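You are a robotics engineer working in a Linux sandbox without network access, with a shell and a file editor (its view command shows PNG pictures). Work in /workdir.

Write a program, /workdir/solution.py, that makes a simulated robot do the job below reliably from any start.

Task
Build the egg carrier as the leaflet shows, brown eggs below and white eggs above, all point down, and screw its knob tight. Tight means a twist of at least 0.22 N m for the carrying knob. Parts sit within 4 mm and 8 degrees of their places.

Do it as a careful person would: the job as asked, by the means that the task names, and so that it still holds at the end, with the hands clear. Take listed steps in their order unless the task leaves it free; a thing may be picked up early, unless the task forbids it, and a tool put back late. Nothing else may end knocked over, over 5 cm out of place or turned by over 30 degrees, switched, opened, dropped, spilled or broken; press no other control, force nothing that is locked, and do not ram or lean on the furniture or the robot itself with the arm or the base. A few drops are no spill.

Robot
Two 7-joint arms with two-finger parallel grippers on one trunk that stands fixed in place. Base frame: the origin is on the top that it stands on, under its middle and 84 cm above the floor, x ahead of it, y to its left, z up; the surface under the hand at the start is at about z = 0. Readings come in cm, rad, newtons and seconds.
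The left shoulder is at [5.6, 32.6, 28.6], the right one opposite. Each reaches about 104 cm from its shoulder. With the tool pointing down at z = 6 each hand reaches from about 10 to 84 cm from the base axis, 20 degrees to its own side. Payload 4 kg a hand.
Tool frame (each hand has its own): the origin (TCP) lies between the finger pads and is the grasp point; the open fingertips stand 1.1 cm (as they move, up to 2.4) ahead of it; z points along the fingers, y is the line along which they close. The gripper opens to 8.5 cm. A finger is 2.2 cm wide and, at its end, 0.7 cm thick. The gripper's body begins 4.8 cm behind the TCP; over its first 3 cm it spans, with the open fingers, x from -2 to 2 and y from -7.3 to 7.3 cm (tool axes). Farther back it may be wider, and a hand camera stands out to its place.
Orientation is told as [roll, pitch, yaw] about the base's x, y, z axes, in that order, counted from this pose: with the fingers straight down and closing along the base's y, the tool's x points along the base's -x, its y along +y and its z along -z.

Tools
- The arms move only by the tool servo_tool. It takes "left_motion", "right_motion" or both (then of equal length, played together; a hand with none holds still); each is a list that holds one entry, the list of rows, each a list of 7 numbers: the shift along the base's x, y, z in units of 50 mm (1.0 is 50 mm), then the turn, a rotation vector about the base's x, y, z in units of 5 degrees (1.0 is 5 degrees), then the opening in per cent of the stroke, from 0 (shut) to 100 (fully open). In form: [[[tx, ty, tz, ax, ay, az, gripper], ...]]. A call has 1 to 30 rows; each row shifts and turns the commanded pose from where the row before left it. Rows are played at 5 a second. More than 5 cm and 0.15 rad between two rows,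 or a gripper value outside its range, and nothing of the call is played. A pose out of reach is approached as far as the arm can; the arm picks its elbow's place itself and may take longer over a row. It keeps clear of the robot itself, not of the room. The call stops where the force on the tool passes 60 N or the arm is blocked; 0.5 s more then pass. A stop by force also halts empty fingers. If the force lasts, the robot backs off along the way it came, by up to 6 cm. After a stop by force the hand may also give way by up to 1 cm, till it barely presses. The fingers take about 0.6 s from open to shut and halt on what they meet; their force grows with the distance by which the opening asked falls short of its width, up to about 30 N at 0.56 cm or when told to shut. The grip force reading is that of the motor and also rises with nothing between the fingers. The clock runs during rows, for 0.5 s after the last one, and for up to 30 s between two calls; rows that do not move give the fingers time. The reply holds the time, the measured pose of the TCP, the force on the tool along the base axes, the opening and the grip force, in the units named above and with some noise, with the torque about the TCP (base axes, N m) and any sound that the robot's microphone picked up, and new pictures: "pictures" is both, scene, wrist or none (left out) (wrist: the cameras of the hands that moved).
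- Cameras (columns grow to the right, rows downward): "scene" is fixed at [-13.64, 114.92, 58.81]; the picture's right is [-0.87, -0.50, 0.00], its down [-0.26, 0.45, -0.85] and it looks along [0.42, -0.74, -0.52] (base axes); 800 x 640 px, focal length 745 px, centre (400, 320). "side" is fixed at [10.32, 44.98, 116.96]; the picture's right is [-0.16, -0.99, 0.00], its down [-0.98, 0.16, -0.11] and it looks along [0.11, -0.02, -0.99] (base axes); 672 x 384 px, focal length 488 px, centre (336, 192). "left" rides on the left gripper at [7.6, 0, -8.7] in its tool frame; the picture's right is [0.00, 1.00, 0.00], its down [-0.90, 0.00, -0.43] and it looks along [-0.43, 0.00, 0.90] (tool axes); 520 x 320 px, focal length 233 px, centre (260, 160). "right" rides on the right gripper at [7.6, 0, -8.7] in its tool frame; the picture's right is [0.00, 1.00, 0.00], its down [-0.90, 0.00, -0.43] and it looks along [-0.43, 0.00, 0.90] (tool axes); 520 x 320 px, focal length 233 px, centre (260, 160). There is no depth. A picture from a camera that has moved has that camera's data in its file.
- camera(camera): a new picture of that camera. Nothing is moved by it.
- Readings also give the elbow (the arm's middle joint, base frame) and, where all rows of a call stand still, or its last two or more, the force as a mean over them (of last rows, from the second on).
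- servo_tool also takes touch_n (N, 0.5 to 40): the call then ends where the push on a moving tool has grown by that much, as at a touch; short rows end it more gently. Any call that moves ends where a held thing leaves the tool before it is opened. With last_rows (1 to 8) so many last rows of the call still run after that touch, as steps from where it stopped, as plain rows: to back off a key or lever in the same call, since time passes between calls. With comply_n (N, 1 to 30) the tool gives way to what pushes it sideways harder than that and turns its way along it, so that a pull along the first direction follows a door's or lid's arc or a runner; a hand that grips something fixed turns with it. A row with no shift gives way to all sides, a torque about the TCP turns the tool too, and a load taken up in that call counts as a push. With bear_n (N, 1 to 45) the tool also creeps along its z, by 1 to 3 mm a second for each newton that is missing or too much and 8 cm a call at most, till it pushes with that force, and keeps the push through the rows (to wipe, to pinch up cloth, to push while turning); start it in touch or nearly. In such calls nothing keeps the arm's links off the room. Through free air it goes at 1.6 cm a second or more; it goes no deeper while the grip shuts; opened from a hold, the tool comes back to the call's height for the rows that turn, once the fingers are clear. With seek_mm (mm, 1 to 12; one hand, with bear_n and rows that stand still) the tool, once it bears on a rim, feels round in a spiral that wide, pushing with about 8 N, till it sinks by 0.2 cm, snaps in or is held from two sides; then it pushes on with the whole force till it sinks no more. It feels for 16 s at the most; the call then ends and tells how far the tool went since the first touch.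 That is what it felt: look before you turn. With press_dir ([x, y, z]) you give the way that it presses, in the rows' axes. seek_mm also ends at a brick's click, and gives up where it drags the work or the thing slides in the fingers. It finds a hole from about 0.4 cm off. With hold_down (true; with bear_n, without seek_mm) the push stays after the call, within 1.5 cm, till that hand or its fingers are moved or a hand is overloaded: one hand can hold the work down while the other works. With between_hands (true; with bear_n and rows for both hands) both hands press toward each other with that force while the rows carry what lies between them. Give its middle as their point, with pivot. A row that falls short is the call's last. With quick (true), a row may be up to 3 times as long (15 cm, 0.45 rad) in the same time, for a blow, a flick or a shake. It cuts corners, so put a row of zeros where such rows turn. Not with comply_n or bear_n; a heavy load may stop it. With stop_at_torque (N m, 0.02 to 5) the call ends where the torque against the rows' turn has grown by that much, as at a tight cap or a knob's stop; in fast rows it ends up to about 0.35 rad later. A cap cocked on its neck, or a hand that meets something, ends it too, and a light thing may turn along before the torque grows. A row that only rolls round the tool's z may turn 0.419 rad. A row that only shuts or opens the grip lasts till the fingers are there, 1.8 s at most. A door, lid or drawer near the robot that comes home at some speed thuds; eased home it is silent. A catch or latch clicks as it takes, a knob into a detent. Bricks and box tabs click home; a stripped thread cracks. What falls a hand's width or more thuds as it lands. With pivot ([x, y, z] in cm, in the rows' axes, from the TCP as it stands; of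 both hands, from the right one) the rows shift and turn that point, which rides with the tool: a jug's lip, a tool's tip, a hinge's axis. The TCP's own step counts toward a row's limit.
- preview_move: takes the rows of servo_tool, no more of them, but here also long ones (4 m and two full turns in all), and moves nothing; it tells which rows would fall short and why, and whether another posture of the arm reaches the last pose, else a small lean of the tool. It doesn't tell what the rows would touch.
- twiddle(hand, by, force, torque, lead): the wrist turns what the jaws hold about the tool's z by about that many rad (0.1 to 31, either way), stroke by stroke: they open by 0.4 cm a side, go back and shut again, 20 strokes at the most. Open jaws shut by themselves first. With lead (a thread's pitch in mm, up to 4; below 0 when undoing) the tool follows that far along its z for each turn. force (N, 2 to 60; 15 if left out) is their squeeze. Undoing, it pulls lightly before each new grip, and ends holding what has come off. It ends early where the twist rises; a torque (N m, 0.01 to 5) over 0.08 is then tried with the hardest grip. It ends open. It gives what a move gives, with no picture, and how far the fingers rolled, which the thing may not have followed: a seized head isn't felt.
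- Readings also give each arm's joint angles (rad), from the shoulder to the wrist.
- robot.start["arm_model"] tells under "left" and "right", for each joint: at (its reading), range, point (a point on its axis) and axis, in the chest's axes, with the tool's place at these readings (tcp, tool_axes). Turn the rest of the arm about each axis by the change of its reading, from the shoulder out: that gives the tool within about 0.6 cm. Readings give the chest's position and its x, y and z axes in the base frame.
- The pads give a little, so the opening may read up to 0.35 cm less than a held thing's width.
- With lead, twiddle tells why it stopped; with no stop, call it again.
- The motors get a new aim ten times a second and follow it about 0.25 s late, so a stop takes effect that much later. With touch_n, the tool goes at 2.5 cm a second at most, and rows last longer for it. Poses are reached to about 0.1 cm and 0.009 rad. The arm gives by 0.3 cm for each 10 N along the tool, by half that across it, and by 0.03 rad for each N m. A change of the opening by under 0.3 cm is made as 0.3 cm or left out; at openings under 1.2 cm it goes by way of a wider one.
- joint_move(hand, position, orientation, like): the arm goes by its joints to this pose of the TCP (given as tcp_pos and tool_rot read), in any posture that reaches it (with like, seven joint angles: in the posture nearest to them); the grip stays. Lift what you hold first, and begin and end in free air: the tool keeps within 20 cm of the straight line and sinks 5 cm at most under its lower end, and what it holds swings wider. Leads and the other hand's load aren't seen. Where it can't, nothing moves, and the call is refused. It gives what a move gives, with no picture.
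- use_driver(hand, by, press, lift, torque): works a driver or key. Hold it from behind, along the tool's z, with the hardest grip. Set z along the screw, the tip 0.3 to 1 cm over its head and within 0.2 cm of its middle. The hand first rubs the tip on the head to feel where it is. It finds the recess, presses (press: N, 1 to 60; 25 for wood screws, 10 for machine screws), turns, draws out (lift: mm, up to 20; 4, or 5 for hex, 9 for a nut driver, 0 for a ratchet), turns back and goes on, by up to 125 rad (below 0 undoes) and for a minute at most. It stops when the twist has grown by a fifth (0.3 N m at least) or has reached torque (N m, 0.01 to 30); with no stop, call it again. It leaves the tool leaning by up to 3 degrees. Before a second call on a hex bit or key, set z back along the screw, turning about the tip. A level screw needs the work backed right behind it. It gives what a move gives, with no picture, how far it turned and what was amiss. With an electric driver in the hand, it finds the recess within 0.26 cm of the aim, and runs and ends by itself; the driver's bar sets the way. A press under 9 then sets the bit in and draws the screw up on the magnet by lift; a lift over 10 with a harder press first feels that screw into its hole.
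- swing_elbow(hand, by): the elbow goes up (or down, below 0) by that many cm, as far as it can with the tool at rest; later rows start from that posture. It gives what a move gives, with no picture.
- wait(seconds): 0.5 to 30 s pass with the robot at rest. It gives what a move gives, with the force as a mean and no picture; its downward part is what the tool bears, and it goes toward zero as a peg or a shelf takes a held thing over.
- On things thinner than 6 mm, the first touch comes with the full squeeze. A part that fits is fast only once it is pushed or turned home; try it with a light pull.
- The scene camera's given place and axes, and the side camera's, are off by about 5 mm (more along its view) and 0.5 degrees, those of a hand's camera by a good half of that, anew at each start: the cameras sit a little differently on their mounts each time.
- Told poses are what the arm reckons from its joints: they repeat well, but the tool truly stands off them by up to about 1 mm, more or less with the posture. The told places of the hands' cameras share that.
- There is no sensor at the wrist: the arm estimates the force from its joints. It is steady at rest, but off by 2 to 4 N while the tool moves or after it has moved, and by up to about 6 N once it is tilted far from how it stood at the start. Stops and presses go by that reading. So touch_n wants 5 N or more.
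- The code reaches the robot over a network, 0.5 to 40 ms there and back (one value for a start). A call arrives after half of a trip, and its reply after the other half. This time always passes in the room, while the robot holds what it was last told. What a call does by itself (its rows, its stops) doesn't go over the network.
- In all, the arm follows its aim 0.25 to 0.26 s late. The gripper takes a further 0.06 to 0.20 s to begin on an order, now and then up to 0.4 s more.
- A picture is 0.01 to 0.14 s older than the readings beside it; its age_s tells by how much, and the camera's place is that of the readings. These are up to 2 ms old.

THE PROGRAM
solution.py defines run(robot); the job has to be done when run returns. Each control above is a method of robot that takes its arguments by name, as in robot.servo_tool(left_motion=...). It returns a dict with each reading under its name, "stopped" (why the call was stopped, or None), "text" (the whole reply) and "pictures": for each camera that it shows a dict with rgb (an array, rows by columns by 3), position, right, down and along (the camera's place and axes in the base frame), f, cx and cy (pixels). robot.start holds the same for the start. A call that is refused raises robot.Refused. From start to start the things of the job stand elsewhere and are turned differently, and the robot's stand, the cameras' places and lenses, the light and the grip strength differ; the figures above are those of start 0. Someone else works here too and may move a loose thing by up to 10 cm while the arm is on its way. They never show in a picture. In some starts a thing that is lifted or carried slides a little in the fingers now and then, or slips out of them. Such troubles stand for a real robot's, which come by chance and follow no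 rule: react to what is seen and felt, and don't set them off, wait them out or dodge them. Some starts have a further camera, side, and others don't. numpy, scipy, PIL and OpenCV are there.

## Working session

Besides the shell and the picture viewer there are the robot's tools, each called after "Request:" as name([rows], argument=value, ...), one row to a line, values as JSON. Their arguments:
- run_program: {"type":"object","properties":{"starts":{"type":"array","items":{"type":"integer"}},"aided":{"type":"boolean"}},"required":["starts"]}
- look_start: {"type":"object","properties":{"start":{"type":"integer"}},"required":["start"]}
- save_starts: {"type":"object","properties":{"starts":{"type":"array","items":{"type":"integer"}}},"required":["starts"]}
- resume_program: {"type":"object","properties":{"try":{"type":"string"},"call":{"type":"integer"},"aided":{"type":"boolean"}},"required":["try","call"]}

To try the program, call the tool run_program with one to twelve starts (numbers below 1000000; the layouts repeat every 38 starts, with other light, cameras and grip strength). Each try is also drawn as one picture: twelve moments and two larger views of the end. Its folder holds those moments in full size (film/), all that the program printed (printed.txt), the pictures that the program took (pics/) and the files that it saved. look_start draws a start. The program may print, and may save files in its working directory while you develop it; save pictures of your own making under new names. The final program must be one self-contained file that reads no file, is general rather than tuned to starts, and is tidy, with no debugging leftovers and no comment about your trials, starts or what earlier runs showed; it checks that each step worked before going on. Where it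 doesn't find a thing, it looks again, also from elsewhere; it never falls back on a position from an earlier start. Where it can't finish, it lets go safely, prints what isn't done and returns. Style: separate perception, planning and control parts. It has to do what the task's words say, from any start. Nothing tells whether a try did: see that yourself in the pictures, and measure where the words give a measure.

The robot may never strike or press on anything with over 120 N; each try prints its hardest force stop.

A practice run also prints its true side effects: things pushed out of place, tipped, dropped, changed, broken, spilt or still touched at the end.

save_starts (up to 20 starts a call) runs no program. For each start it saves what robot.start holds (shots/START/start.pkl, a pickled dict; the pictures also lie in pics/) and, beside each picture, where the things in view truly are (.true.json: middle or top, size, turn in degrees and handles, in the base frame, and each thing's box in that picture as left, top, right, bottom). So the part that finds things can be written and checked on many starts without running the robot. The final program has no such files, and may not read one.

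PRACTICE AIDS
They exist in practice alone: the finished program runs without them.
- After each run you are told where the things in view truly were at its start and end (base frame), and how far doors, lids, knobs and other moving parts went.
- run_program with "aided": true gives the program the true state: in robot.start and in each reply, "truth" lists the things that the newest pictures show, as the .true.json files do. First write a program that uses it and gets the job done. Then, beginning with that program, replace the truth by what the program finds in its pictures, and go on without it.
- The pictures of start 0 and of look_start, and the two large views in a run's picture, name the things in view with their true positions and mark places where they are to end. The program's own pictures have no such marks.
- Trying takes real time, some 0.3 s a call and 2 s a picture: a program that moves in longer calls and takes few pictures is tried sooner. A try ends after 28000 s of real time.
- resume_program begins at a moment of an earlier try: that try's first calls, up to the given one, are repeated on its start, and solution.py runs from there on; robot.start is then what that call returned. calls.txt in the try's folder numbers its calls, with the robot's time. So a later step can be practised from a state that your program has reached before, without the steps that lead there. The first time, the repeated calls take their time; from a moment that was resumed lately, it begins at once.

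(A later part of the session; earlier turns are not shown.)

```bash
cd /workdir && cat src/h_hand.py
```

```text
# =============================================================================
# Control: picking up and putting down
# =============================================================================

TIGHT, KNOB_TORQUE = 0.3, 0.45      # N m: the least twist that counts, and the one asked for
KNOB_LEAD = 1.25                    # mm a turn
POST_SHOULDER = 1.8                 # the post widens this far under its top


class Handler:
    """Picks parts up and puts them down.  stroke is the grasp to which the hand has come down, if any."""

    def __init__(self, rig, scout):
        self.rig, self.scout, self.arm = rig, scout, rig.arm
        self.stroke = None

    def withdraw(self):
        """Goes straight up to where the hand came down from; an empty hand opens first."""
        arm, grasp = self.arm, self.stroke
        if grasp:
            if arm.held is None and arm.asked < grasp.opening - 0.3:
                arm.fingers(grasp.opening)
            for _ in range(3):
                if arm.line(arm.aim[0] * (1, 1, 0) + (grasp.p[2] + grasp.rise) * UP, step=1.5):
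                    break
            self.stroke = None

    def pick(self, part, grasps):
        """Lifts a loose part by one of the grasps.  Tells whether the arm got to one."""
        if not self._take_hold(part, grasps):
            return False
        self.withdraw()
        return True

    def put(self, target):
        """Sets the held part down in the target pose.  Tells whether it let go of it there."""
        self.stroke = grasp = self._hover(target)
        if grasp is None:
            return False
        self.arm.line(grasp.p + (grasp.rise - 0.7) * UP, grasp.R, step=0.7)
        done = self._thread(grasp, target) if self.rig.world.on_post(target) else self._set_down(grasp, target)
        if done:
            self.arm.release(grasp.opening)
            self.rig.views = []
        self.withdraw()
        return done

    def put_aside(self):
        """Sets the held part down where it can be taken anew, and returns its pose there."""
        arm = self.arm
        stage = self.rig.planner(arm.held.moved(arm.p, arm.R)).refuge(Grips.of(arm.held, arm.width))
        log('  aside', stage and tell(stage))  # DEV
        if stage and self.put(stage):
            return stage
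        raise Lost(self._put_anywhere())

    def tighten(self, knob):
        """Screws down the knob that stands on the post's thread, with a new hold wherever the hand is
        stopped short.  Tells whether it got tight."""
        rig, arm = self.rig, self.arm
        for _ in range(3):
            if not self._take_hold(knob, rig.planner(knob).from_above()):
                break
            arm.lower(0.25, 0.25, step=0.15, touch=6)
            log('  knob on', arm.p - knob.p, arm.q)  # DEV
            twist = arm.twiddle(KNOB_TORQUE, KNOB_LEAD)
            self.withdraw()
            if twist >= TIGHT:
                return True
            knob.p[2] = (as_built(knob, [rig.snap()], rig.room()) or knob).p[2]
            rig.world.built.append(knob)
        return False

    def turn_back(self, tier):
        """Turns a plate to the leaflet's direction by one of its eggs, which stays in its hole."""
        for egg in tier[1:]:
            if self._take_hold(egg, self.rig.planner(egg).in_place()):
                self.rig.world.built.append(egg)
                self._turn_round_post(tier, -tier[0].hole_turn)
                self.arm.release(self.stroke.opening)
                self.withdraw()
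                return

    def _take_hold(self, part, grasps):
        """Comes down on a part and grips it.  Tells whether the arm got to one of the grasps."""
        rig, arm, world = self.rig, self.arm, self.rig.world
        number = rig.travel(grasp.q for grasp in grasps)
        if number is None:
            return False
        planned, view = replace(part), rig.snap()
        if part in world.riding_on(world.tray):
            self.scout.follow(world.tray, [view])
        seen = locate(part, view, rig.room(part), world)
        neighbours = [other for other in world.loose if other is not part and length(other.p - part.p) < 11]
        if self.scout.drop_stale(neighbours, [view]):
            raise Lost(part.p)
        world.forget(part)
        if seen is None:
            raise Lost(part.p)
        self.stroke = grasp = grasps[number].following(planned, seen)
        arm.asked = grasp.opening
        arm.line(grasp.p + (grasp.rise - 1) * UP, grasp.R)
        if arm.lower(grasp.rise - 1, 2.5, step=0.35) > 0.2:
            raise Lost(part.p)
        still = locate(seen, rig.snap(), rig.room(), world)
        if still is None or not alike(still, seen) or not arm.grip(seen, grasp.width):
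            log('  MISSED', arm.width)  # DEV
            raise Lost(seen.p)
        log('  gripped', arm.width, 'tool lean', angle(arm.R[:, 2], -UP), 'q', arm.q)  # DEV
        arm.held, rig.views = squeezed(seen.seen_from(arm.p, arm.R), not part.is_egg), []
        return True

    def _put_anywhere(self):
        """Sets the held part down on a free spot, however it lies in the fingers.  Returns the spot."""
        rig, arm = self.rig, self.arm
        spot = rig.planner(arm.held).free_spots()[0]
        R = tool_axes(*grid(np.arange(0, 360, 30), np.arange(-60, 61, 15)))
        depth = -(carried(arm.body(), 0 * R[:, 0], R)[..., 2] - arm.body()[:, 3]).min(1)
        p = spot - (R @ arm.held.p) * (1, 1, 0) + (LOW_LAYER + 1.5 + depth[:, None]) * UP
        askew = np.abs(angle(R @ arm.held.axis, UP) - EGG_LYING * arm.held.is_egg)
        rig.travel(good_postures(rig.space(arm), arm.q, p, R, depth + R[:, 2] @ arm.held.p + askew / 30, arm.body()))
        lowest = (carried(arm.body(), arm.p[None], arm.R[None])[0, :, 2] - arm.body()[:, 3]).min()
        drop = lowest - rig.world.floor(arm.p)
        self.stroke = Grasp(arm.p - drop * UP, arm.R, arm.q, drop, arm.width, arm.width + 1.5)
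        arm.lower(drop + 1.0, 2.5)
        arm.release(self.stroke.opening)
        self.withdraw()
        return arm.p

    def _see_held(self, view):
        """Notes how the held part lies in the fingers.  Tells whether the picture shows that."""
        arm = self.arm
        held = in_hand(arm.held, arm.p, arm.R, view, self.rig.world.room())
        arm.held = held or arm.held
        return held is not None

    def _hover(self, target):
        """Brings the held part over the target.  Returns the grasp that sets it there, or None."""
        rig, arm, world = self.rig, self.arm, self.rig.world
        for _ in range(4):
            grasps = list(rig.planner(target).reach(target, Grips.of(arm.held, arm.width), True).grasps())
            number = rig.travel(grasp.q for grasp in grasps)
            if number is None:
                log('  no grasp at target', len(grasps))  # DEV
                return None
            planned, view = grasps[number], rig.snap()
            goal = arm.held.moved(planned.p, planned.R)
            if not self._see_held(view) or (world.in_carrier(target) and not self.scout.sees_stand(view)):
                return None
            if world.over_plate(target):
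                tier = world.tier()
                turned = turn_on_post(tier, [view], [rig.room(part) for part in tier])
                world.turn_round_post(tier + [target, goal], turned)
            grasp = planned.following(arm.held.moved(planned.p, planned.R), goal, bool(target.shape.hole_ring))
            if grasp.near(planned):
                break
        log('  hover tool lean', angle(grasp.R[:, 2], -UP), 'q', arm.q)  # DEV
        return grasp

    def _set_down(self, grasp, target):
        """Lowers the part into a hole or onto the mat.  An egg turns its plate to the leaflet's direction."""
        arm, world = self.arm, self.rig.world
        left = arm.lower(arm.aim[0][2] - grasp.p[2], 1.3, step=0.2, touch=6)
        if not world.over_plate(target):
            return left < 1.0
        if left < 0.35:
            self._turn_round_post(world.tier() + [target], -world.tier()[0].hole_turn)
        return left < 0.35

    def _turn_round_post(self, parts, degrees):
        """Turns the hand, and these parts with it, round the post, as far as the arm has room for that."""
        rig, arm = self.rig, self.arm
        space = Space(arm.chain, rig.world.solids(rig.world.built + [rig.world.stand]) + rig.fixtures(arm))
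        (p, R), post, q, poses = arm.aim, rig.world.stand.p, arm.q[None], []
        steps = round(abs(degrees) / 1.5)
        for Q in spin(np.arange(1, steps + 1) * degrees / max(steps, 1)) if steps else ():
            pose = post + Q @ (p - post), Q @ R
            q, gap, slack = space.follow(q, [pose])
            gap = np.minimum(gap, space.hand_gap(pose[0][None], pose[1][None], hand_body(arm.width)))
            if gap[0] < 0.4 or slack[0] < 0.03:
                break
            poses.append(pose)
        if poses:
            arm.play(poses, touch_n=8)
            log('  turned', degrees, 'got', np.degrees(turn_between(R, arm.aim[1])[2]))  # DEV
            rig.world.turn_round_post(parts, np.degrees(turn_between(R, arm.aim[1])[2]))

    def _enter(self, height):
        """Lowers the held part onto the post till the tool is at that height, feeling for the hole where
        it sticks.  A tool that has strayed far in that has the part beside the post."""
        arm, start = self.arm, self.arm.p
        for _ in range(3):
            if arm.p[2] < height + 0.1 or arm.lower(arm.aim[0][2] - height, 4.0, touch=6) < 0.1:
                return True
            arm.seek()
            if length((arm.p - start)[:2]) > 0.75:
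                log('  STRAYED', arm.p - start)  # DEV
                return False
        return arm.p[2] < height + 0.1

    def _thread(self, grasp, target):
        """Slides the part down the post onto the stack, its holes in the leaflet's direction."""
        arm, seat = self.arm, grasp.p[2]
        if not self._enter(seat + max(grasp.rise - OVER_POST - POST_SHOULDER - 0.5, 0.22)):
            return False
        if arm.p[2] > seat + 0.8:
            arm.line(arm.aim[0] * (1, 1, 0) + (seat + 0.6) * UP, step=0.8, comply_n=3)
        held = arm.held.moved(arm.p, arm.R)
        on_post = Part(held.kind, target.p * (1, 1, 0) + held.p * UP, upright_to(held.axis).T @ held.R)
        part = as_built(on_post, [self.rig.snap()], self.rig.world.room())
        if part:
            seat = arm.p[2] - np.clip(part.p[2] - target.p[2], -0.3, 2.0)
            if target.shape.hole_ring:
                self._turn_round_post([], -part.hole_turn)
        left = arm.lower(arm.aim[0][2] - seat + 0.8, 2.5, step=0.15, touch=6)
        log('  seated', left - 0.8, 'tool off plan', arm.p - grasp.p)  # DEV
        return 0 < left < 1.35
```

```bash
cd /workdir && cat src/g_rig.py src/f_arm.py
```

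```text
# =============================================================================
# Control: the robot in the scene
# =============================================================================

LONGEST_SWING = 0.5     # rad, of any joint in one call


class Rig:
    """The two arms in the scene: the left one looks and works, the right one stands aside.  views
    are the pictures taken since a part last moved."""

    def __init__(self, robot):
        self.robot = robot
        self.arm, self.idle = Arm(robot, "left"), Arm(robot, "right")
        self.world, self.views = None, []

    def fixtures(self, arm):
        return CAMERA_MAST + (self.idle if arm is self.arm else self.arm).solids()

    def space(self, arm):
        """Where an arm may travel: clear of all that is known, and above all that may lie about."""
        origin = self.world.kitchen.origin
        height = LOW_LAYER if self.world.stand else MAT_TOP + POST_LENGTH + 1.5
        layer = box(origin + (-35, -70, -5), origin + (45, 33, height))
        return Space(arm.chain, self.world.solids() + self.fixtures(arm) + [layer], shyness=1.7)

    def planner(self, part, *solids):
        """A planner for the part, which keeps clear of these solids too."""
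        return Planner(self.world, self.arm.chain, self.arm.q, self.fixtures(self.arm) + list(solids), part)

    def room(self, *without):
        """What may hide the given parts from the hand camera."""
        held = [] if self.arm.held is None else self.arm.held.moved(self.arm.p, self.arm.R).solids()
        return Obstacles(self.world.solids(without) + held)

    def travel(self, postures, arm=None):
        """Takes an arm to the first of the postures that it can get to.  Returns its number, or None."""
        arm = arm or self.arm
        space = self.space(arm)
        for number, q in enumerate(postures):
            for _ in range(4):
                before, way = arm.q, route(space, arm.body(), arm.q, q)
                if way is not None and all(self._swing(arm, space, stop) for stop in way):
                    return number
                log('  no way', way and len(way), arm.q, q)  # DEV
                if arm.stopped or joint_distance(arm.q, before) < 0.02:
                    break
        return None

    def _swing(self, arm, space, goal):
        """One straight joint motion, in pieces so short that the robot has no cause for a way of its
        own.  Each piece has to be still free from where the elbow has settled, and end in about its posture."""
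        pieces = 1 + int(np.abs(goal - arm.q).max() / LONGEST_SWING)
        wanted = min(*space.gap(np.array([arm.q, goal]), arm.body()), 0.4)
        for q in np.linspace(arm.q, goal, pieces + 1)[1:]:
            gaps = space.gaps_along(arm.q, q, arm.body())
            if gaps.min() < min(gaps[0], wanted) - 0.3:
                log('    way closed', gaps.min(), gaps[0], gaps[-1])  # DEV
                return False
            try:
                if not arm.swing(q) or joint_distance(arm.q, q) > 1.0:
                    return False
            except self.robot.Refused:
                log('    refused', arm.q, q)  # DEV
                if not self._glide(arm, space, q):
                    return False
        return True

    @staticmethod
    def _glide(arm, space, q):
        """A piece that the robot refuses to make by the joints is made by the tool's poses."""
        poses = list(zip(*arm.chain.frames(np.linspace(arm.q, q, 2 * len(joint_line(arm.q, q)))[1:])[:2]))
        _, gap, slack = space.follow(arm.q[None], [(p[None], R[None]) for p, R in poses])
        return gap[0] > 0.6 and slack[0] > 0.03 and arm.play(poses)

    def rest(self, arm):
        return self.travel(plan_rest(self.space(arm), arm.q, arm.body()), arm) is not None

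    def snap(self):
        arm = self.arm
        view = View(arm.picture(), arm.mount, self.fixtures(arm) + arm.solids()[:-2], arm.width)
        self.views = self.views[-23:] + [view]
        print(json.dumps(dict(n=CLOCK[2], call=CLOCK[1], q=arm.q.tolist(), p=arm.p.tolist(), R=arm.R.tolist(), width=arm.width, held=arm.held and (arm.held.kind, arm.held.p.tolist(), arm.held.R.tolist()), truth=[(t['name'], t['centre'], t['tilt'], t['yaw']) for t in TRUTH])), file=open('snaps.txt', 'a'))  # DEV
        return view

    def look_at(self, targets, distance, times=1, steepest=90):
        """Takes pictures of the target points from about that far, each from a new side."""
        arm, views = self.arm, []
        room = Obstacles(self.world.solids() + self.fixtures(arm) + column(arm.chain))
        for _ in range(times):
            postures = plan_look(self.space(arm), arm.q, arm.body(), room, targets, distance, steepest, self.views)
            if self.travel(postures) is not None:
                views.append(self.snap())
        return views

    def look_round(self, parts, distance, times, steepest=60):
        """Takes pictures of the parts from several sides."""
        sides = np.vstack([circle(1.0, 0.35, 6), UP])
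        points = [part.p + sides * ((min(part.shape.radius, 5) + 0.3) * (X + Y) + part.drop() * UP) for part in parts]
        return self.look_at(np.vstack(points), distance, times, steepest)


class Scout:
    """Looks for parts, and keeps the rig's world true to what it sees."""

    def __init__(self, rig):
        self.rig = rig

    def survey(self):
        """Finds the tray, the stand and the loose parts, and learns how the hand camera sits."""
        rig = self.rig
        rig.world = World(self._first_sight())
        rig.rest(rig.idle)
        for _ in range(3):
            self._sweep()
            if self._find_fixtures():
                break
        else:
            raise Stuck("the tray or the stand wasn't found")
        world = rig.world
        calibrate(world, rig.views, FAR_REACHES)
        rig.look_at(world.stand.at(np.vstack([circle(5.0, 0.6, 6), [(0, 0, 8), (0, 0, 14), (0, 0, 19)]])), 24, 2)
        for group in SEARCH_GROUPS:
            self._search(group)
            calibrate(world, rig.views, (0.4, 0.25, 0.15))
        log('mount', rig.arm.mount * (1, 1, 1, 57, 57, 57), 'missing', [k for k in set(BILL) if world.missing(k)])  # DEV
        for part in world.parts(): log('   ', tell(part), support(part, rig.views, world.room(part)))  # DEV
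        self.find(BILL)

    def _first_sight(self):
        """Roughly where the tray is, from the pictures at the start or, with the hand moved, from new ones."""
        rig, finds = self.rig, []
        pictures = rig.robot.start["pictures"]
        for aside in (12, -24, 12):
            views = [View(picture, np.zeros(6)) for picture in pictures.values()]
            trays = zip(map(find_tray, views), views)
            finds += [(support(tray, [view], Obstacles([])), tray) for tray, view in trays if tray]
            log('tray', [(round(float(s), 2), t.p) for s, t in finds])  # DEV
            if any(score > 0.3 for score, _ in finds):
                break
            rig.arm.line(rig.arm.p + aside * Y - 3 * X, touch_n=10)
            pictures = rig.robot.camera(camera="scene")["pictures"]
        if not finds:
            raise Stuck("the egg tray wasn't found")
        return max(finds, key=lambda find: find[0])[1]

    def _sweep(self):
        """Looks over the whole counter, there and back."""
        world = self.rig.world
        spots = world.spots(4.0) + 2 * UP
        for middle in (-4, -26, -50, -72, -72, -50, -26, -4):
            self.rig.look_at(spots[np.abs(spots[:, 1] - world.tray.p[1] - middle) < 15], 33)

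    def _find_fixtures(self):
        rig, room = self.rig, Obstacles([])
        tray = best_place("tray", rig.views, room, patch(rig.world.tray.p * (1, 1, 0) + MAT_TOP * UP, 5.6, 0.7))
        if tray:
            rig.world = world = World(tray)
            stand = best_place("stand", rig.views, world.room(), patch(world.kitchen.origin + MAT_TOP * UP, 7, 0.7))
            log('fixtures', tray.p, support(tray, rig.views, room), stand and (stand.p, support(stand, rig.views, world.room())))  # DEV
            world.stand = stand if stand and support(stand, rig.views, world.room()) > 0.2 else None
        return rig.world.stand is not None

    def _search(self, group, area=None):
        """Finds the group's missing parts in the views, with closer looks at what is in doubt."""
        rig = self.rig
        if any(map(rig.world.missing, group[0])):
            for doubt in detect(group, rig.views, rig.world, area)[:3]:
                if rig.world.missing(doubt.kind):
                    log('doubt', tell(doubt), support(doubt, rig.views, rig.world.room()))  # DEV
                    close = rig.look_round([doubt], 18 + doubt.shape.radius, 3)
                    if close:
                        detect(group, close, rig.world, (doubt.p, 3.0), lenience=0.08)

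    def find(self, kinds, near=None):
        """Looks for the missing parts of these kinds: round a place, if one is given, then everywhere."""
        rig, world = self.rig, self.rig.world
        rig.views = []
        for area in ([] if near is None else [(near, 13.0), (near, 22.0)]) + [None, None]:
            if not any(map(world.missing, kinds)):
                break
            if area:
                spots = world.spots(3.0, area) + 2 * UP
                if not len(spots) or not rig.look_at(spots, 13 + area[1], 3):
                    continue
            else:
                self._sweep()
            self.follow(world.tray, rig.views, far=True)
            self.drop_stale(world.loose, rig.views)
            known = list(world.loose)  # DEV
            for group in SEARCH_GROUPS:
                self._search(group, area)
            log('found', area and area[1], [tell(part) for part in world.loose if part not in known], 'missing', [k for k in set(BILL) if world.missing(k)])  # DEV

    def follow(self, base, views, far=False):
        """Notes where the views show the tray or the stand to be, with all that rides on it."""
        group = self.rig.world.riding_on(base)
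        solids = self.rig.room(*group).solids
        for part, pose in zip(group, slid(group, views, solids) or far and moved_away(group, views, solids) or ()):
            part.take_pose(pose)

    def sees_stand(self, view):
        """Whether the picture leaves it likely that the stand is still in its place."""
        group = self.rig.world.riding_on(self.rig.world.stand)
        log('  stand', group_presence(group, [view], self.rig.room(*group).solids))  # DEV
        return group_presence(group, [view], self.rig.room(*group).solids) > LIKELY

    def recheck_stand(self):
        """Measures the stand's place anew, from above its post's height.  Returns how far it has moved."""
        rig, world = self.rig, self.rig.world
        stand, before, world.stand = world.stand, world.stand.p, None
        try:
            views = rig.look_at(stand.at(np.vstack([circle(11.0, 0.6, 8), circle(5.0, 10.0, 4)])), 34, 3)
        finally:
            world.stand = stand
        if views:
            self.follow(stand, views, far=True)
        return stand.p - before

    def drop_stale(self, parts, views):
        """Forgets those of the parts that the views show to be gone, and returns them."""
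        gone = [part for part in parts if presence(part, views, self.rig.room(part), 1.0) < GONE]
        for part in gone:
            log('  GONE', tell(part), presence(part, views, self.rig.room(part), 1.0))  # DEV
            self.rig.world.forget(part)
        return gone

    def examine(self, part):
        """Measures a loose part anew, from close by."""
        rig, room = self.rig, self.rig.room(part)
        views = rig.look_round([part], 16 + part.shape.radius, 3)
        if views:
            seen = measure(part, views, room, rig.world)
            log('  examined', tell(seen), 'was', part.p, part.lean, 'presence', presence(seen, views, room), 'misfit', misfit(seen, views, room))  # DEV
            if presence(seen, views, room) < THERE:
                rig.world.forget(part)
                raise Lost(part.p)
            part.take_pose(seen)

    def inspect_tier(self):
        """Looks at the uppermost plate's eggs from several sides, and closer at those in doubt.
        Returns each one that doesn't sit well, with how it was seen: None if it is gone."""
        rig, world = self.rig, self.rig.world
        tier = world.tier()
        views = rig.look_round(tier[1:], 21, 4, steepest=40) or rig.views
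        world.turn_round_post(tier, turn_on_post(tier, views, [rig.room(part) for part in tier]))

        def faults(share):
            eggs = in_holes(tier, views, [rig.room(part) for part in tier])
            return [(egg, seen) for egg, seen in zip(tier[1:], eggs) if not sits_well(seen, egg, share)]

        doubtful = faults(0.9)
        for egg, _ in doubtful:
            views = views + rig.look_round([egg], 17, 3, steepest=35)
        return doubtful and faults(1.05)
# =============================================================================
# Control: one arm
# =============================================================================

EGG_SQUEEZE = 0.4       # an egg is held by asking for this much less than its width


class Lost(Exception):
    """A part isn't where it was thought to be, or has left the hand, near the given place."""

    def __init__(self, place):
        super().__init__("a part was lost from sight")
        self.place = place


class Stuck(Exception):
    """The job cannot go on."""


def leg(start, end, step):
    """Tool poses on the straight way from one pose to another, at most step cm apart."""
    (p, R), (next_p, next_R) = start, end
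    twist = turn_between(R, next_R)
    rows = int(max(length(next_p - p) / step, length(twist) / min(0.1, 0.15 * step))) + 1
    return [(p + t * (next_p - p), turn(t * twist) @ R) for t in np.arange(1, rows + 1) / rows]


class Arm:
    """One arm: its readings and its moves.  aim is the commanded pose of the tool, asked the commanded
    opening, and held the part in the fingers, in the tool frame."""

    def __init__(self, robot, side):
        self.robot, self.side = robot, side
        self.chain = Chain(robot.start["arm_model"][side], np.array(robot.start["chest position"]))
        self.mount, self.held = np.zeros(6), None
        self._note(robot.start)
        self.asked = self.width

    def _note(self, reply, aim=None):
        """Takes in a reply, and tells whether the tool got to the aim."""
        side = self.side
        CLOCK[:2] = reply["time_s"], CLOCK[1] + (reply is not self.robot.start)  # DEV
        self.q, self.p = np.array(reply[f"{side}_joint angles"]), np.array(reply[f"{side}_tcp_pos"])
        self.R = Rotation.from_euler("xyz", reply[f"{side}_tool_rot"]).as_matrix() @ TOOL_DOWN
        self.width, self.torque = reply[f"{side}_gripper_width"], np.array(reply[f"{side}_torque"])
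        self.stopped = reply.get("stopped")
        extras(reply)  # DEV
        for incident in re.findall(r"heard: (?:thud|crash).*|.* leant on .*", reply.get("text", "")):
            print(f"At {reply['time_s']:.0f} s, {incident}.")
        there = (bool(aim) and not self.stopped and length(self.p - aim[0]) < 0.4
                 and length(turn_between(self.R, aim[1])) < 0.04)
        self.aim = aim if there else (self.p, self.R)
        if not there and reply is not self.robot.start: log('    arm', self.p, aim and self.p - aim[0], 'F', reply[f"{side}_force"], 'T', self.torque, 'w', self.width, '|', str(self.stopped).replace('(left hand): the force on the tool changed by as much as was asked; the commanded pose now lies on the row\'s line', 'touch')[:130], ' '.join(l for l in reply['text'].split('\n') if l.startswith(('fingers', 'strokes'))))  # DEV
        if self.held is not None and not self._feels_something():
            self._check_hold()
        return there

    def _feels_something(self):
        """Whether something keeps the fingers apart, other than the post down which a part may have slid."""
        return self.width > max(self.asked + 0.12, 2 * POST_RADIUS + 0.4)

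    def _check_hold(self):
        """The fingers have closed in: shuts them a little more, to tell a part that slid from one that is gone."""
        part, self.held, stopped = self.held, None, self.stopped
        log('  loose in hand', self.width, self.asked, stopped)  # DEV
        if self.asked > 0.3:
            self.fingers(self.asked - 0.3)
        if not self._feels_something():
            log('  SLIPPED', self.p, self.width)  # DEV
            print(f"A {part.kind} has left the fingers.")
            raise Lost(self.p)
        self.held, self.stopped = part, stopped

    def body(self):
        """The balls of the hand and of what it holds."""
        balls = hand_body(self.width)
        return balls if self.held is None else np.vstack([balls, self.held.balls()])

    def solids(self):
        return arm_solids(self.chain, self.q)

    def picture(self):
        reply = self.robot.camera(camera=self.side)
        TRUTH[:] = reply.get('truth') or []; CLOCK[1] += 1; CLOCK[2] += 1  # DEV
        return reply["pictures"][self.side]

    def play(self, poses, **options):
        """Moves the tool through the poses, one a row.  Tells whether it got to the last; a call
        that gives way or bears down has no such goal."""
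        for first in range(0, len(poses), 30):
            rows, (p, R) = [], self.aim
            for next_p, next_R in poses[first:first + 30]:
                step = np.hstack([(next_p - p) / 5, np.degrees(turn_between(R, next_R)) / 5])
                rows.append([*step.tolist(), float(np.clip(100 * self.asked / 8.5, 0, 100))])
                p, R = next_p, next_R
            reply = self.robot.servo_tool(**{f"{self.side}_motion": [rows]}, **options)
            if not self._note(reply, None if {"comply_n", "bear_n"} & set(options) else (p, R)):
                return False
        return True

    def line(self, p, R=None, step=2.0, **options):
        """Moves the tool straight to a pose, by at most step cm a row."""
        return self.play(leg(self.aim, (p, self.aim[1] if R is None else R), step), **options)

    def lower(self, drop, slow, step=0.25, touch=7):
        """Goes down by the drop, the last stretch slowly, till it is stopped twice at one height by a
        touch.  Returns how much of the way is left."""
        end, R = self.aim[0] - drop * UP, self.aim[1]
        left = np.inf
        for _ in range(4):
            brake = end + np.clip(self.aim[0][2] - end[2], 0, slow) * UP, R
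            if self.play(leg(self.aim, brake, 0.5) + leg(brake, (end, R), step), touch_n=touch):
                return 0.0
            before, left = left, self.p[2] - end[2]
            if before - left < 0.15 or left < 0.1:
                break
        return left

    def seek(self):
        """Feels round on a rim for the hole, and pushes on down into it."""
        self.play([self.aim] * 2, bear_n=8, seek_mm=4, press_dir=[0, 0, -1])

    def fingers(self, opening):
        self.asked = opening
        self.play([self.aim])

    def grip(self, part, width):
        """Shuts the fingers on a part, lightly on an egg.  Tells whether they met it at about that width."""
        self.fingers(width - EGG_SQUEEZE if part.is_egg else 0.0)
        while part.is_egg and self.width < self.asked + 0.22 and self.asked > part.shape.grip[0] - 0.35:
            self.fingers(self.asked - 0.3)
        return self._feels_something() and part.shape.grip[0] - 0.5 < self.width < width + 0.4

    def release(self, opening):
        self.held = None
        self.fingers(opening)

    def twiddle(self, torque, lead):
        """Screws down what lies between the fingers, stroke by stroke, till something stops that, by
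        twelve turns at the most.  Returns the twist that stopped it, or 0."""
        self.held = None
        for _ in range(6):
            self._note(self.robot.twiddle(hand=self.side, by=12.5, force=20, torque=torque, lead=lead))
            if self.stopped:
                break
        self.asked, reason = self.width, self.stopped or ""
        if "rose to the torque" in reason:
            return torque
        slip = re.search(r"at about ([\d.]+) N m", reason)
        return float(slip[1]) if slip else 0.0

    def swing(self, q):
        """Goes to a posture by the joints.  Tells whether the tool got to its pose."""
        (p,), (R,), _, _ = self.chain.frames(q)
        was = dict(call=CLOCK[1] + 1, side=self.side, a=self.q.tolist(), b=q.tolist(), t=CLOCK[0], held=self.held and self.held.kind)  # DEV
        reply = self.robot.joint_move(hand=self.side, position=p.tolist(), like=q.tolist(),
                                      orientation=Rotation.from_matrix(R @ TOOL_DOWN).as_euler("xyz").tolist())
        print(json.dumps(dict(was, got=reply[f"{self.side}_joint angles"], dt=reply['time_s'] - was['t'], cpu=time.process_time(), stopped=reply['stopped'])), file=open('moves.txt', 'a'))  # DEV
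        return self._note(reply, (p, R))
```

```bash
cd /workdir && cat src/e2_grasp.py
```

```text
# =============================================================================
# Planning: grasps
# =============================================================================

RISE = 7.0              # the hand comes straight down from this far over a grasp
EGG_LEVEL = 7.8         # an egg is carried with its underside this high: just over all that may lie about
OVER_POST = 1.5         # and a part that goes on the post from this far over its top
STEEPEST = 70.0         # the most that the tool leans from the vertical, in degrees
GRASP_SWIVELS = (-95, -75, -50, -25, 0, 25, 50, 75, 95)


@dataclass
class Grips:
    """Ways to hold a part, in the part's frame: tool orientations R (t, 3, 3) and, for each of them,
    tool positions p (t, n, 3) with their costs (t, n).  The fingers then stand the width apart."""
    R: np.ndarray
    p: np.ndarray
    cost: np.ndarray
    width: float

    @staticmethod
    def of(held, width):
        """The one grip by which a part, given in the tool frame, is held."""
        return Grips(held.R.T[None], -(held.p @ held.R)[None, None], np.zeros((1, 1)), width)

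    def only(self, allowed):
        return replace(self, cost=np.where(allowed, self.cost, np.inf))


@cache
def square_grips(kind):
    """Grips that close squarely across the part's axis; they differ in tilt and in where the pads lie."""
    width, low, high = SHAPES[kind].grip
    holed, span = SHAPES[kind].hole_ring, 90 if kind.endswith("spacer") else 180
    tilt, phase = grid(np.arange(-60, 61, 7.5), (0, 15, 30, 45)) if holed else grid(np.arange(-span, span, 7.5), (0,))
    R = tool_axes(phase, tilt)
    if low == high:
        aside, height = grid((-0.45, -0.2, 0, 0.2, 0.45), (low, low + 0.25))
    else:
        pitch = 0.165 if kind == "short spacer" else 0.33
        aside, height = grid(np.arange(-0.66, 0.67, pitch), np.arange(high + 0.1, max(low, -0.2), -pitch))
    middle = aside[:, None] * (spin(phase) @ X)[:, None] + height[:, None] * UP
    p = middle - (finger_tip(width) - 0.9) * R[:, None, :, 2]
    x, _, z = np.moveaxis((np.linspace(low, high, 24)[:, None] * UP - p[:, :, None]) @ R[:, None], -1, 0)
    inside = np.minimum(1.1 - np.abs(x), finger_tip(width) - z)
    hold = 2 * inside.max(-1) if low == high else (high - low) * (inside > 0.05).mean(-1)
    return Grips(R, p, np.where(hold > 0.95, 1.5 / np.maximum(hold, 0.95), np.inf), width)


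@cache
def skew_grips(kind, skew):
    """Grips on an egg that close askew to its axis by so many degrees: enough to get it out of a corner."""
    shape, (side, tilt) = SHAPES[kind], grid((-1, 1), np.arange(-180, 180, 10))
    width = 2 * np.hypot(shape.radius * np.cos(np.radians(skew)), shape.half_height * np.sin(np.radians(skew)))
    R = turn(np.radians(skew * side)[:, None] * X) @ tool_axes(0 * tilt, tilt)
    p = 0.15 * UP - (finger_tip(width) - np.array([[1.2], [0.85]])) * R[:, None, :, 2]
    return Grips(R, p, np.tile([1.5, 2.0], (len(R), 1)) + skew / 90, width)


def twins(part, pitch):
    """The orientations in which a part looks the same as in its own, so many degrees apart if it is round."""
    if part.shape.hole_ring:
        return part.R @ spin(np.arange(0, 360, 60))
    level = spin(np.degrees(np.arctan2(part.axis[1], part.axis[0]))) @ turn(np.radians(part.lean) * Y)
    turns = (level if part.lean > 15 else upright_to(part.axis)) @ spin(np.arange(0, 360, pitch))
    return np.vstack([turns, turns @ upright_to(-UP)]) if part.is_spacer else turns


@dataclass
class Grasp:
    """A tool pose at a part, with the posture from which the hand comes down to it, so far above."""
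    p: np.ndarray
    R: np.ndarray
    q: np.ndarray
    rise: float
    width: float
    opening: float
    cost: float = 0.0

    def following(self, start, end, with_holes=False):
        """This grasp moved along with a part from one pose to another.  A turn about the part's own
        axis counts only where its holes are to be followed."""
        Q = end.R @ start.R.T if with_holes else start.R @ upright_to(end.axis @ start.R) @ start.R.T
        return replace(self, p=end.p + Q @ (self.p - start.p), R=Q @ self.R)

    def near(self, other):
        return length(self.p - other.p) < 0.35 and length(turn_between(self.R, other.R)) < 0.07


def crowding(gap, ample):
    """The cost of a gap that is less than ample."""
    share = gap / ample
    return 0.6 / np.maximum(share, 0.12) - 0.6 + 12 * np.maximum(0.12 - share, 0)


class Reach:
    """What it costs an arm to hold a part in one pose, for each grip and each twin of the pose.  The
    hand, opened by the play, has to clear the space on its way down and up.  A plan keeps a reserve
    of room, which the grip that the hand really has may use up."""

    def __init__(self, space, now, part, grips, play, rise, swivels):
        self.chain, self.width, self.rise = space.chain, grips.width, rise
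        self.reserve = 1.0 if grips.cost.size > 1 else 0.0
        self.opening = grips.width + play
        frames = twins(part, 15 if self.reserve else 5)
        self.R = frames @ grips.R[:, None]
        self.p = part.p + np.einsum("sij,tnj->tnsi", frames, grips.p)
        lean = angle(self.R[..., 2], -UP)
        steepness = (lean / 70) ** 2 + np.maximum(lean - 55, 0) / 10
        steepness[lean >= STEEPEST + 10 * (1 - self.reserve)] = np.inf
        self.costs = grips.cost[..., None] + steepness[:, None]
        self.q = np.zeros((*lean.shape, 7))
        self._rate_hand(space)
        self._rate_arm(space, now, swivels)

    def _rate_hand(self, space):
        pads = finger_pads(self.opening) + (0, 0, finger_tip(self.width) - finger_tip(self.opening), 0)
        body = hand_balls(self.opening)
        for balls, least, ample, lifts in ((pads, 0.1, 0.6, (0, 0.45, 1.3, 2.6)), (body[:44], 0.12, 1.0, (0, 1.5, 4)),
                                           (body[44:], 0.45, 2.0, (0, 3.5, self.rise))):
            gap, least = np.full(self.costs.shape, ample), least - 0.25 * (1 - self.reserve)
            for lift in lifts:
                t, _, s = index = np.nonzero(np.isfinite(self.costs) & (gap > least))
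                there = space.hand_gap(self.p[index] + lift * UP, self.R[t, s], balls, ample)
                gap[index] = np.minimum(gap[index], there)
            self.costs += np.where(gap > least, crowding(gap, ample), np.inf)

    def _rate_arm(self, space, now, swivels):
        t, s = np.nonzero(np.isfinite(self.costs).any(1))
        p, R = self.p[t, self.costs[t, :, s].argmin(1), s], self.R[t, s]
        index, q = self.chain.postures(p + self.rise * UP, R, swivels, slack=0.06)
        best = np.full(self.q.shape[:2], np.inf)
        if len(q):
            _, gap, slack = space.follow(q, [(p[index] + share * self.rise * UP, R[index]) for share in (0.5, 0.0)])
            possible = (gap > 0.1 + 0.4 * self.reserve) & (slack > 0.04 + 0.05 * self.reserve)
            cost = (0.3 * joint_distance(q, now) + 0.5 * awkwardness(self.chain, q) + crowding(gap, 3.0)
                    + 8 * np.maximum(0.25 - slack, 0) + np.where(possible, 0, np.inf))
            order = np.argsort(-cost)
            best[t[index[order]], s[index[order]]] = cost[order]
            self.q[t[index[order]], s[index[order]]] = q[order]
        self.costs += best[:, None]

    @property
    def cost(self):
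        """The cost of each grip."""
        return self.costs.min(2)

    def costs_from(self, start, weight):
        """The cost of each grip for each twin of an earlier reach, with the way from there weighed in."""
        way = weight * joint_distance(start.q[:, :, None], self.q[:, None])
        return (self.costs[:, :, None] + way[:, None]).min(3)

    def grasps(self, extra=0.0, count=4):
        """The cheapest grasps, each with another orientation; extra is a further cost for each grip and twin."""
        costs = self.costs + extra
        for t, s in np.transpose(np.unravel_index(np.argsort(costs.min(1), axis=None)[:count], self.q.shape[:2])):
            n = np.argmin(costs[t, :, s])
            if np.isfinite(costs[t, n, s]):
                p, R = self.p[t, n, s], self.R[t, s]
                (q,), _ = self.chain.track(self.q[t, s][None], p + self.rise * UP, R)
                yield Grasp(p, R, q, self.rise, self.width, self.opening, costs[t, n, s])


def plan_carry(space, now, balls, grasps, underside):
    """A short, low way for a held egg, so that a fall does it the least harm: level, while the hand turns,
    then up, and across to over one of the grasps, at which the egg's underside is at the given height.
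    Returns the tool poses at the way's corners and the grasp; None if there is no room for such a way."""
    (p,), (R,), _, _ = space.chain.frames(now)
    options = grid(range(len(grasps)), np.arange(0, 360, 30), (0, 6.5, 9, 13), (0, 0.8))
    number, heading, across, higher = (values[(options[2] > 0) | (options[1] == 0)] for values in options)
    chosen = [grasps[int(k)] for k in number]
    seat, last = np.array([grasp.p for grasp in chosen]), np.array([grasp.R for grasp in chosen])
    end = seat + grasps[0].rise * UP
    top = end + across[:, None] * (spin(heading) @ X)
    foot = top - np.maximum(underside + grasps[0].rise - EGG_LEVEL - higher, 0)[:, None] * UP
    start, twist = p + higher[:, None] * UP, turn_between(R, last)
    cost = [grasp.cost for grasp in chosen] + 0.03 * length(foot - p) + 0.1 * across + 0.3 * length(twist) + higher / 2
    wanted = np.minimum(space.hand_gap(end, last, balls), min(space.gap(now[None], balls)[0], 1.0)) - 0.1
    free = np.flatnonzero(np.minimum(space.hand_gap(foot, last, balls), space.hand_gap(top, last, balls)) > wanted)
    for k in np.array_split(free[np.argsort(cost[free])][:600], 8):
        level = [(start[k] + t * (foot - start)[k], turn(t * twist[k]) @ R) for t in np.linspace(0, 1, 21)]
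        onward = [(a[k] + t * (b - a)[k], last[k]) for a, b in ((foot, top), (top, end)) for t in np.linspace(0.2, 1, 5)]
        room = np.min([space.hand_gap(*pose, balls, 1.0) for pose in level + onward], 0)
        if (room > wanted[k]).any():
            q, gap, slack = space.follow(np.tile(now, (len(k), 1)), level + onward + [(seat[k], last[k])])
            fine = (room > wanted[k]) & (gap > 1.5) & (slack > 0.1)
            if fine.any():
                best = k[np.argmin(np.where(fine, cost[k] + awkwardness(space.chain, q), np.inf))]
                corners = [(point[best], last[best]) for point in (foot, top, end)]
                return [(start[best], R)] + corners, chosen[best]
    return None


class Planner:
    """Plans how an arm, now in a given posture, gets a part to a goal: at once, or by way of
    stages where it sets the part down to take it anew.  fixtures are the solids beyond the world's."""

    GOOD_ENOUGH, STAGE_COST = 7.5, 2.0

    def __init__(self, world, chain, now, fixtures, part):
        self.world, self.chain, self.now, self.part = world, chain, now, part
        self.solids = world.solids([part]) + fixtures

    def reach(self, pose, grips, placing, swivels=GRASP_SWIVELS):
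        space = Space(self.chain, self.solids + ([] if placing else pose.solids()))
        play = (0.55 if placing else 0.9) if pose.is_egg else (0.8 if placing else 1.3)
        bottom = pose.p[2] - pose.drop()
        rise = max(RISE, LOW_LAYER + 1 - bottom)
        if pose.is_egg and not self.world.over_plate(pose):
            rise = EGG_LEVEL - bottom
        elif self.world.on_post(pose):
            rise = max(self.world.post_top + OVER_POST - bottom, 0 if placing else 4.5)
        return Reach(space, self.now, pose, grips, play, rise, swivels)

    def in_place(self):
        """The grasps by which the part can be held where it is."""
        return list(self.reach(self.part, square_grips(self.part.kind), False).grasps())

    def from_above(self):
        """The grasps that have the tool in line with the part's axis, and the elbow straight up: in
        any other posture the elbow swings out while the tool rolls."""
        grips = square_grips(self.part.kind)
        in_line = (angle(grips.R[:, :, 2], -UP) < 1)[:, None] & (length(grips.p[..., :2]) < 0.01)
        return list(self.reach(self.part, grips.only(in_line), False, swivels=(0,)).grasps())

    def refuge(self, grips):
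        """The stage on which the part, held like that, is best set down; None if there is none."""
        costs = [(self.reach(stage, grips, True).cost.min() + stage.lean / 30, stage) for stage in self.stages()]
        cost, stage = min(costs, key=lambda pair: pair[0])
        return stage if np.isfinite(cost) else None

    def transfer(self, goal):
        """The grasps to try on the part, and the pose to which it then goes; no grasps if there is no way."""
        grips = square_grips(goal.kind)
        end = self.reach(goal, grips, True)
        start, final = self.reach(self.part, grips.only(np.isfinite(end.cost)), False), end.cost
        options = [((start.cost + final).min(), start, end.costs_from(start, 0.6 * goal.is_egg), goal)]
        if options[0][0] > self.GOOD_ENOUGH and np.isfinite(final).any():
            stages = self.stages()
            costs = np.array([self.reach(stage, grips, False).cost for stage in stages])
            onward = (costs + final).min((1, 2)) + self.STAGE_COST
            onward = np.minimum(onward, ((costs[:, None] + costs).min((2, 3)) + onward).min(1) + self.STAGE_COST)
            for skew in range(0, 91 if goal.is_egg else 1, 15):
                held = skew_grips(goal.kind, skew) if skew else grips
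                start = self.reach(self.part, held, False)
                for stage, cost, rest in sorted(zip(stages, costs, onward), key=lambda stop: stop[2]):
                    if start.cost.min() + rest + 1.5 < min(option[0] for option in options) and not self._is_at(stage):
                        cost = self.reach(stage, held.only(np.isfinite(start.cost)), True).cost if skew else cost
                        options.append(((start.cost + cost).min() + rest, start, cost[..., None], stage))
        log('  options', np.array(sorted(o[0] for o in options)[:4]))  # DEV
        total, start, extra, target = min(options, key=lambda option: option[0])
        return list(start.grasps(extra)) if np.isfinite(total) else [], target

    def _is_at(self, pose):
        apart = angle(pose.axis, self.part.axis)
        return length(pose.p - self.part.p) < 3 and (apart < 25 or (pose.is_spacer and apart > 155))

    def free_spots(self):
        """A few free spots on the mat, well apart; the best is the freest that is within easy reach."""
        world = self.world
        spots = world.spots(1.5)
        spots = spots[world.floor(spots) == MAT_TOP]
        edge = np.min(world.kitchen.mat.half[:2] - np.abs(spots - world.kitchen.mat.p)[:, :2], 1)
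        things = Obstacles([solid for solid in self.solids if solid.p[2] + solid.half[2] > MAT_TOP + 0.1])
        free = np.minimum(things.clearance(spots[:, None] + UP, np.zeros(1), 16.0), edge + 1) - self.part.shape.radius
        far = length((spots - self.chain.base)[:, :2])
        under_shelf = np.maximum((spots - world.kitchen.origin)[:, 0] - 5, 0)
        merit = np.minimum(free, 5) - 0.1 * np.abs(far - 42) - 0.15 * under_shelf - 0.02 * length(spots - world.stand.p)
        chosen = []
        for k in np.argsort(-merit):
            if not chosen or (len(chosen) < 3 and free[k] > 2.5 and length(spots[k] - chosen).min() > 14):
                chosen.append(spots[k])
        return chosen

    def stages(self):
        """Poses in which the part can be set down: on the mat, or in the tray."""
        world, part, kind = self.world, self.part, self.part.kind
        turns = [] if part.is_egg else [part.R if part.lean < 3 else np.eye(3)]
        if part.is_egg or part.lean > 15 and not part.shape.hole_ring:
            leans = [90] if not part.is_egg else [EGG_LYING] + [part.lean] * int(EGG_LYING + 10 < part.lean < 125)
            turns += [spin(heading) @ turn(np.radians(lean) * Y) for lean in leans
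                      for heading in range(0, 180 if part.is_spacer else 360, 60)]
        poses = [Part(kind, spot + Part(kind, spot, R).drop() * UP, R) for spot in self.free_spots() for R in turns]
        if part.is_egg:
            seats = world.tray.holes() + EGG_SEAT * UP
            others = np.array([other.p for other in world.parts() if other is not part and other is not world.tray])
            apart = np.sort(length(seats[:, None] - others), 1)
            order = np.argsort(-np.minimum(apart[:, :3], 9).sum(1))
            poses += [Part(kind, seats[k]) for k in order if apart[k, 0] > 4.5][:4]
        return poses

    def hole_order(self, plate):
        """The plate's holes in opposite pairs, which keep it level; those hardest to reach come first,
        while they have no neighbours."""
        eggs = [Part(self.part.kind, hole + EGG_SEAT * UP) for hole in plate.holes()]
        bare, costs = self.solids, []
        for egg in eggs:
            self.solids = bare + [solid for other in eggs if other is not egg for solid in other.solids()]
            costs.append(self.reach(egg, square_grips(egg.kind), True).cost.min())
        self.solids = bare
        pairs = sorted(range(3), key=lambda k: -max(costs[k], costs[k + 3]))
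        return [k for pair in pairs for k in (pair, pair + 3)]
```

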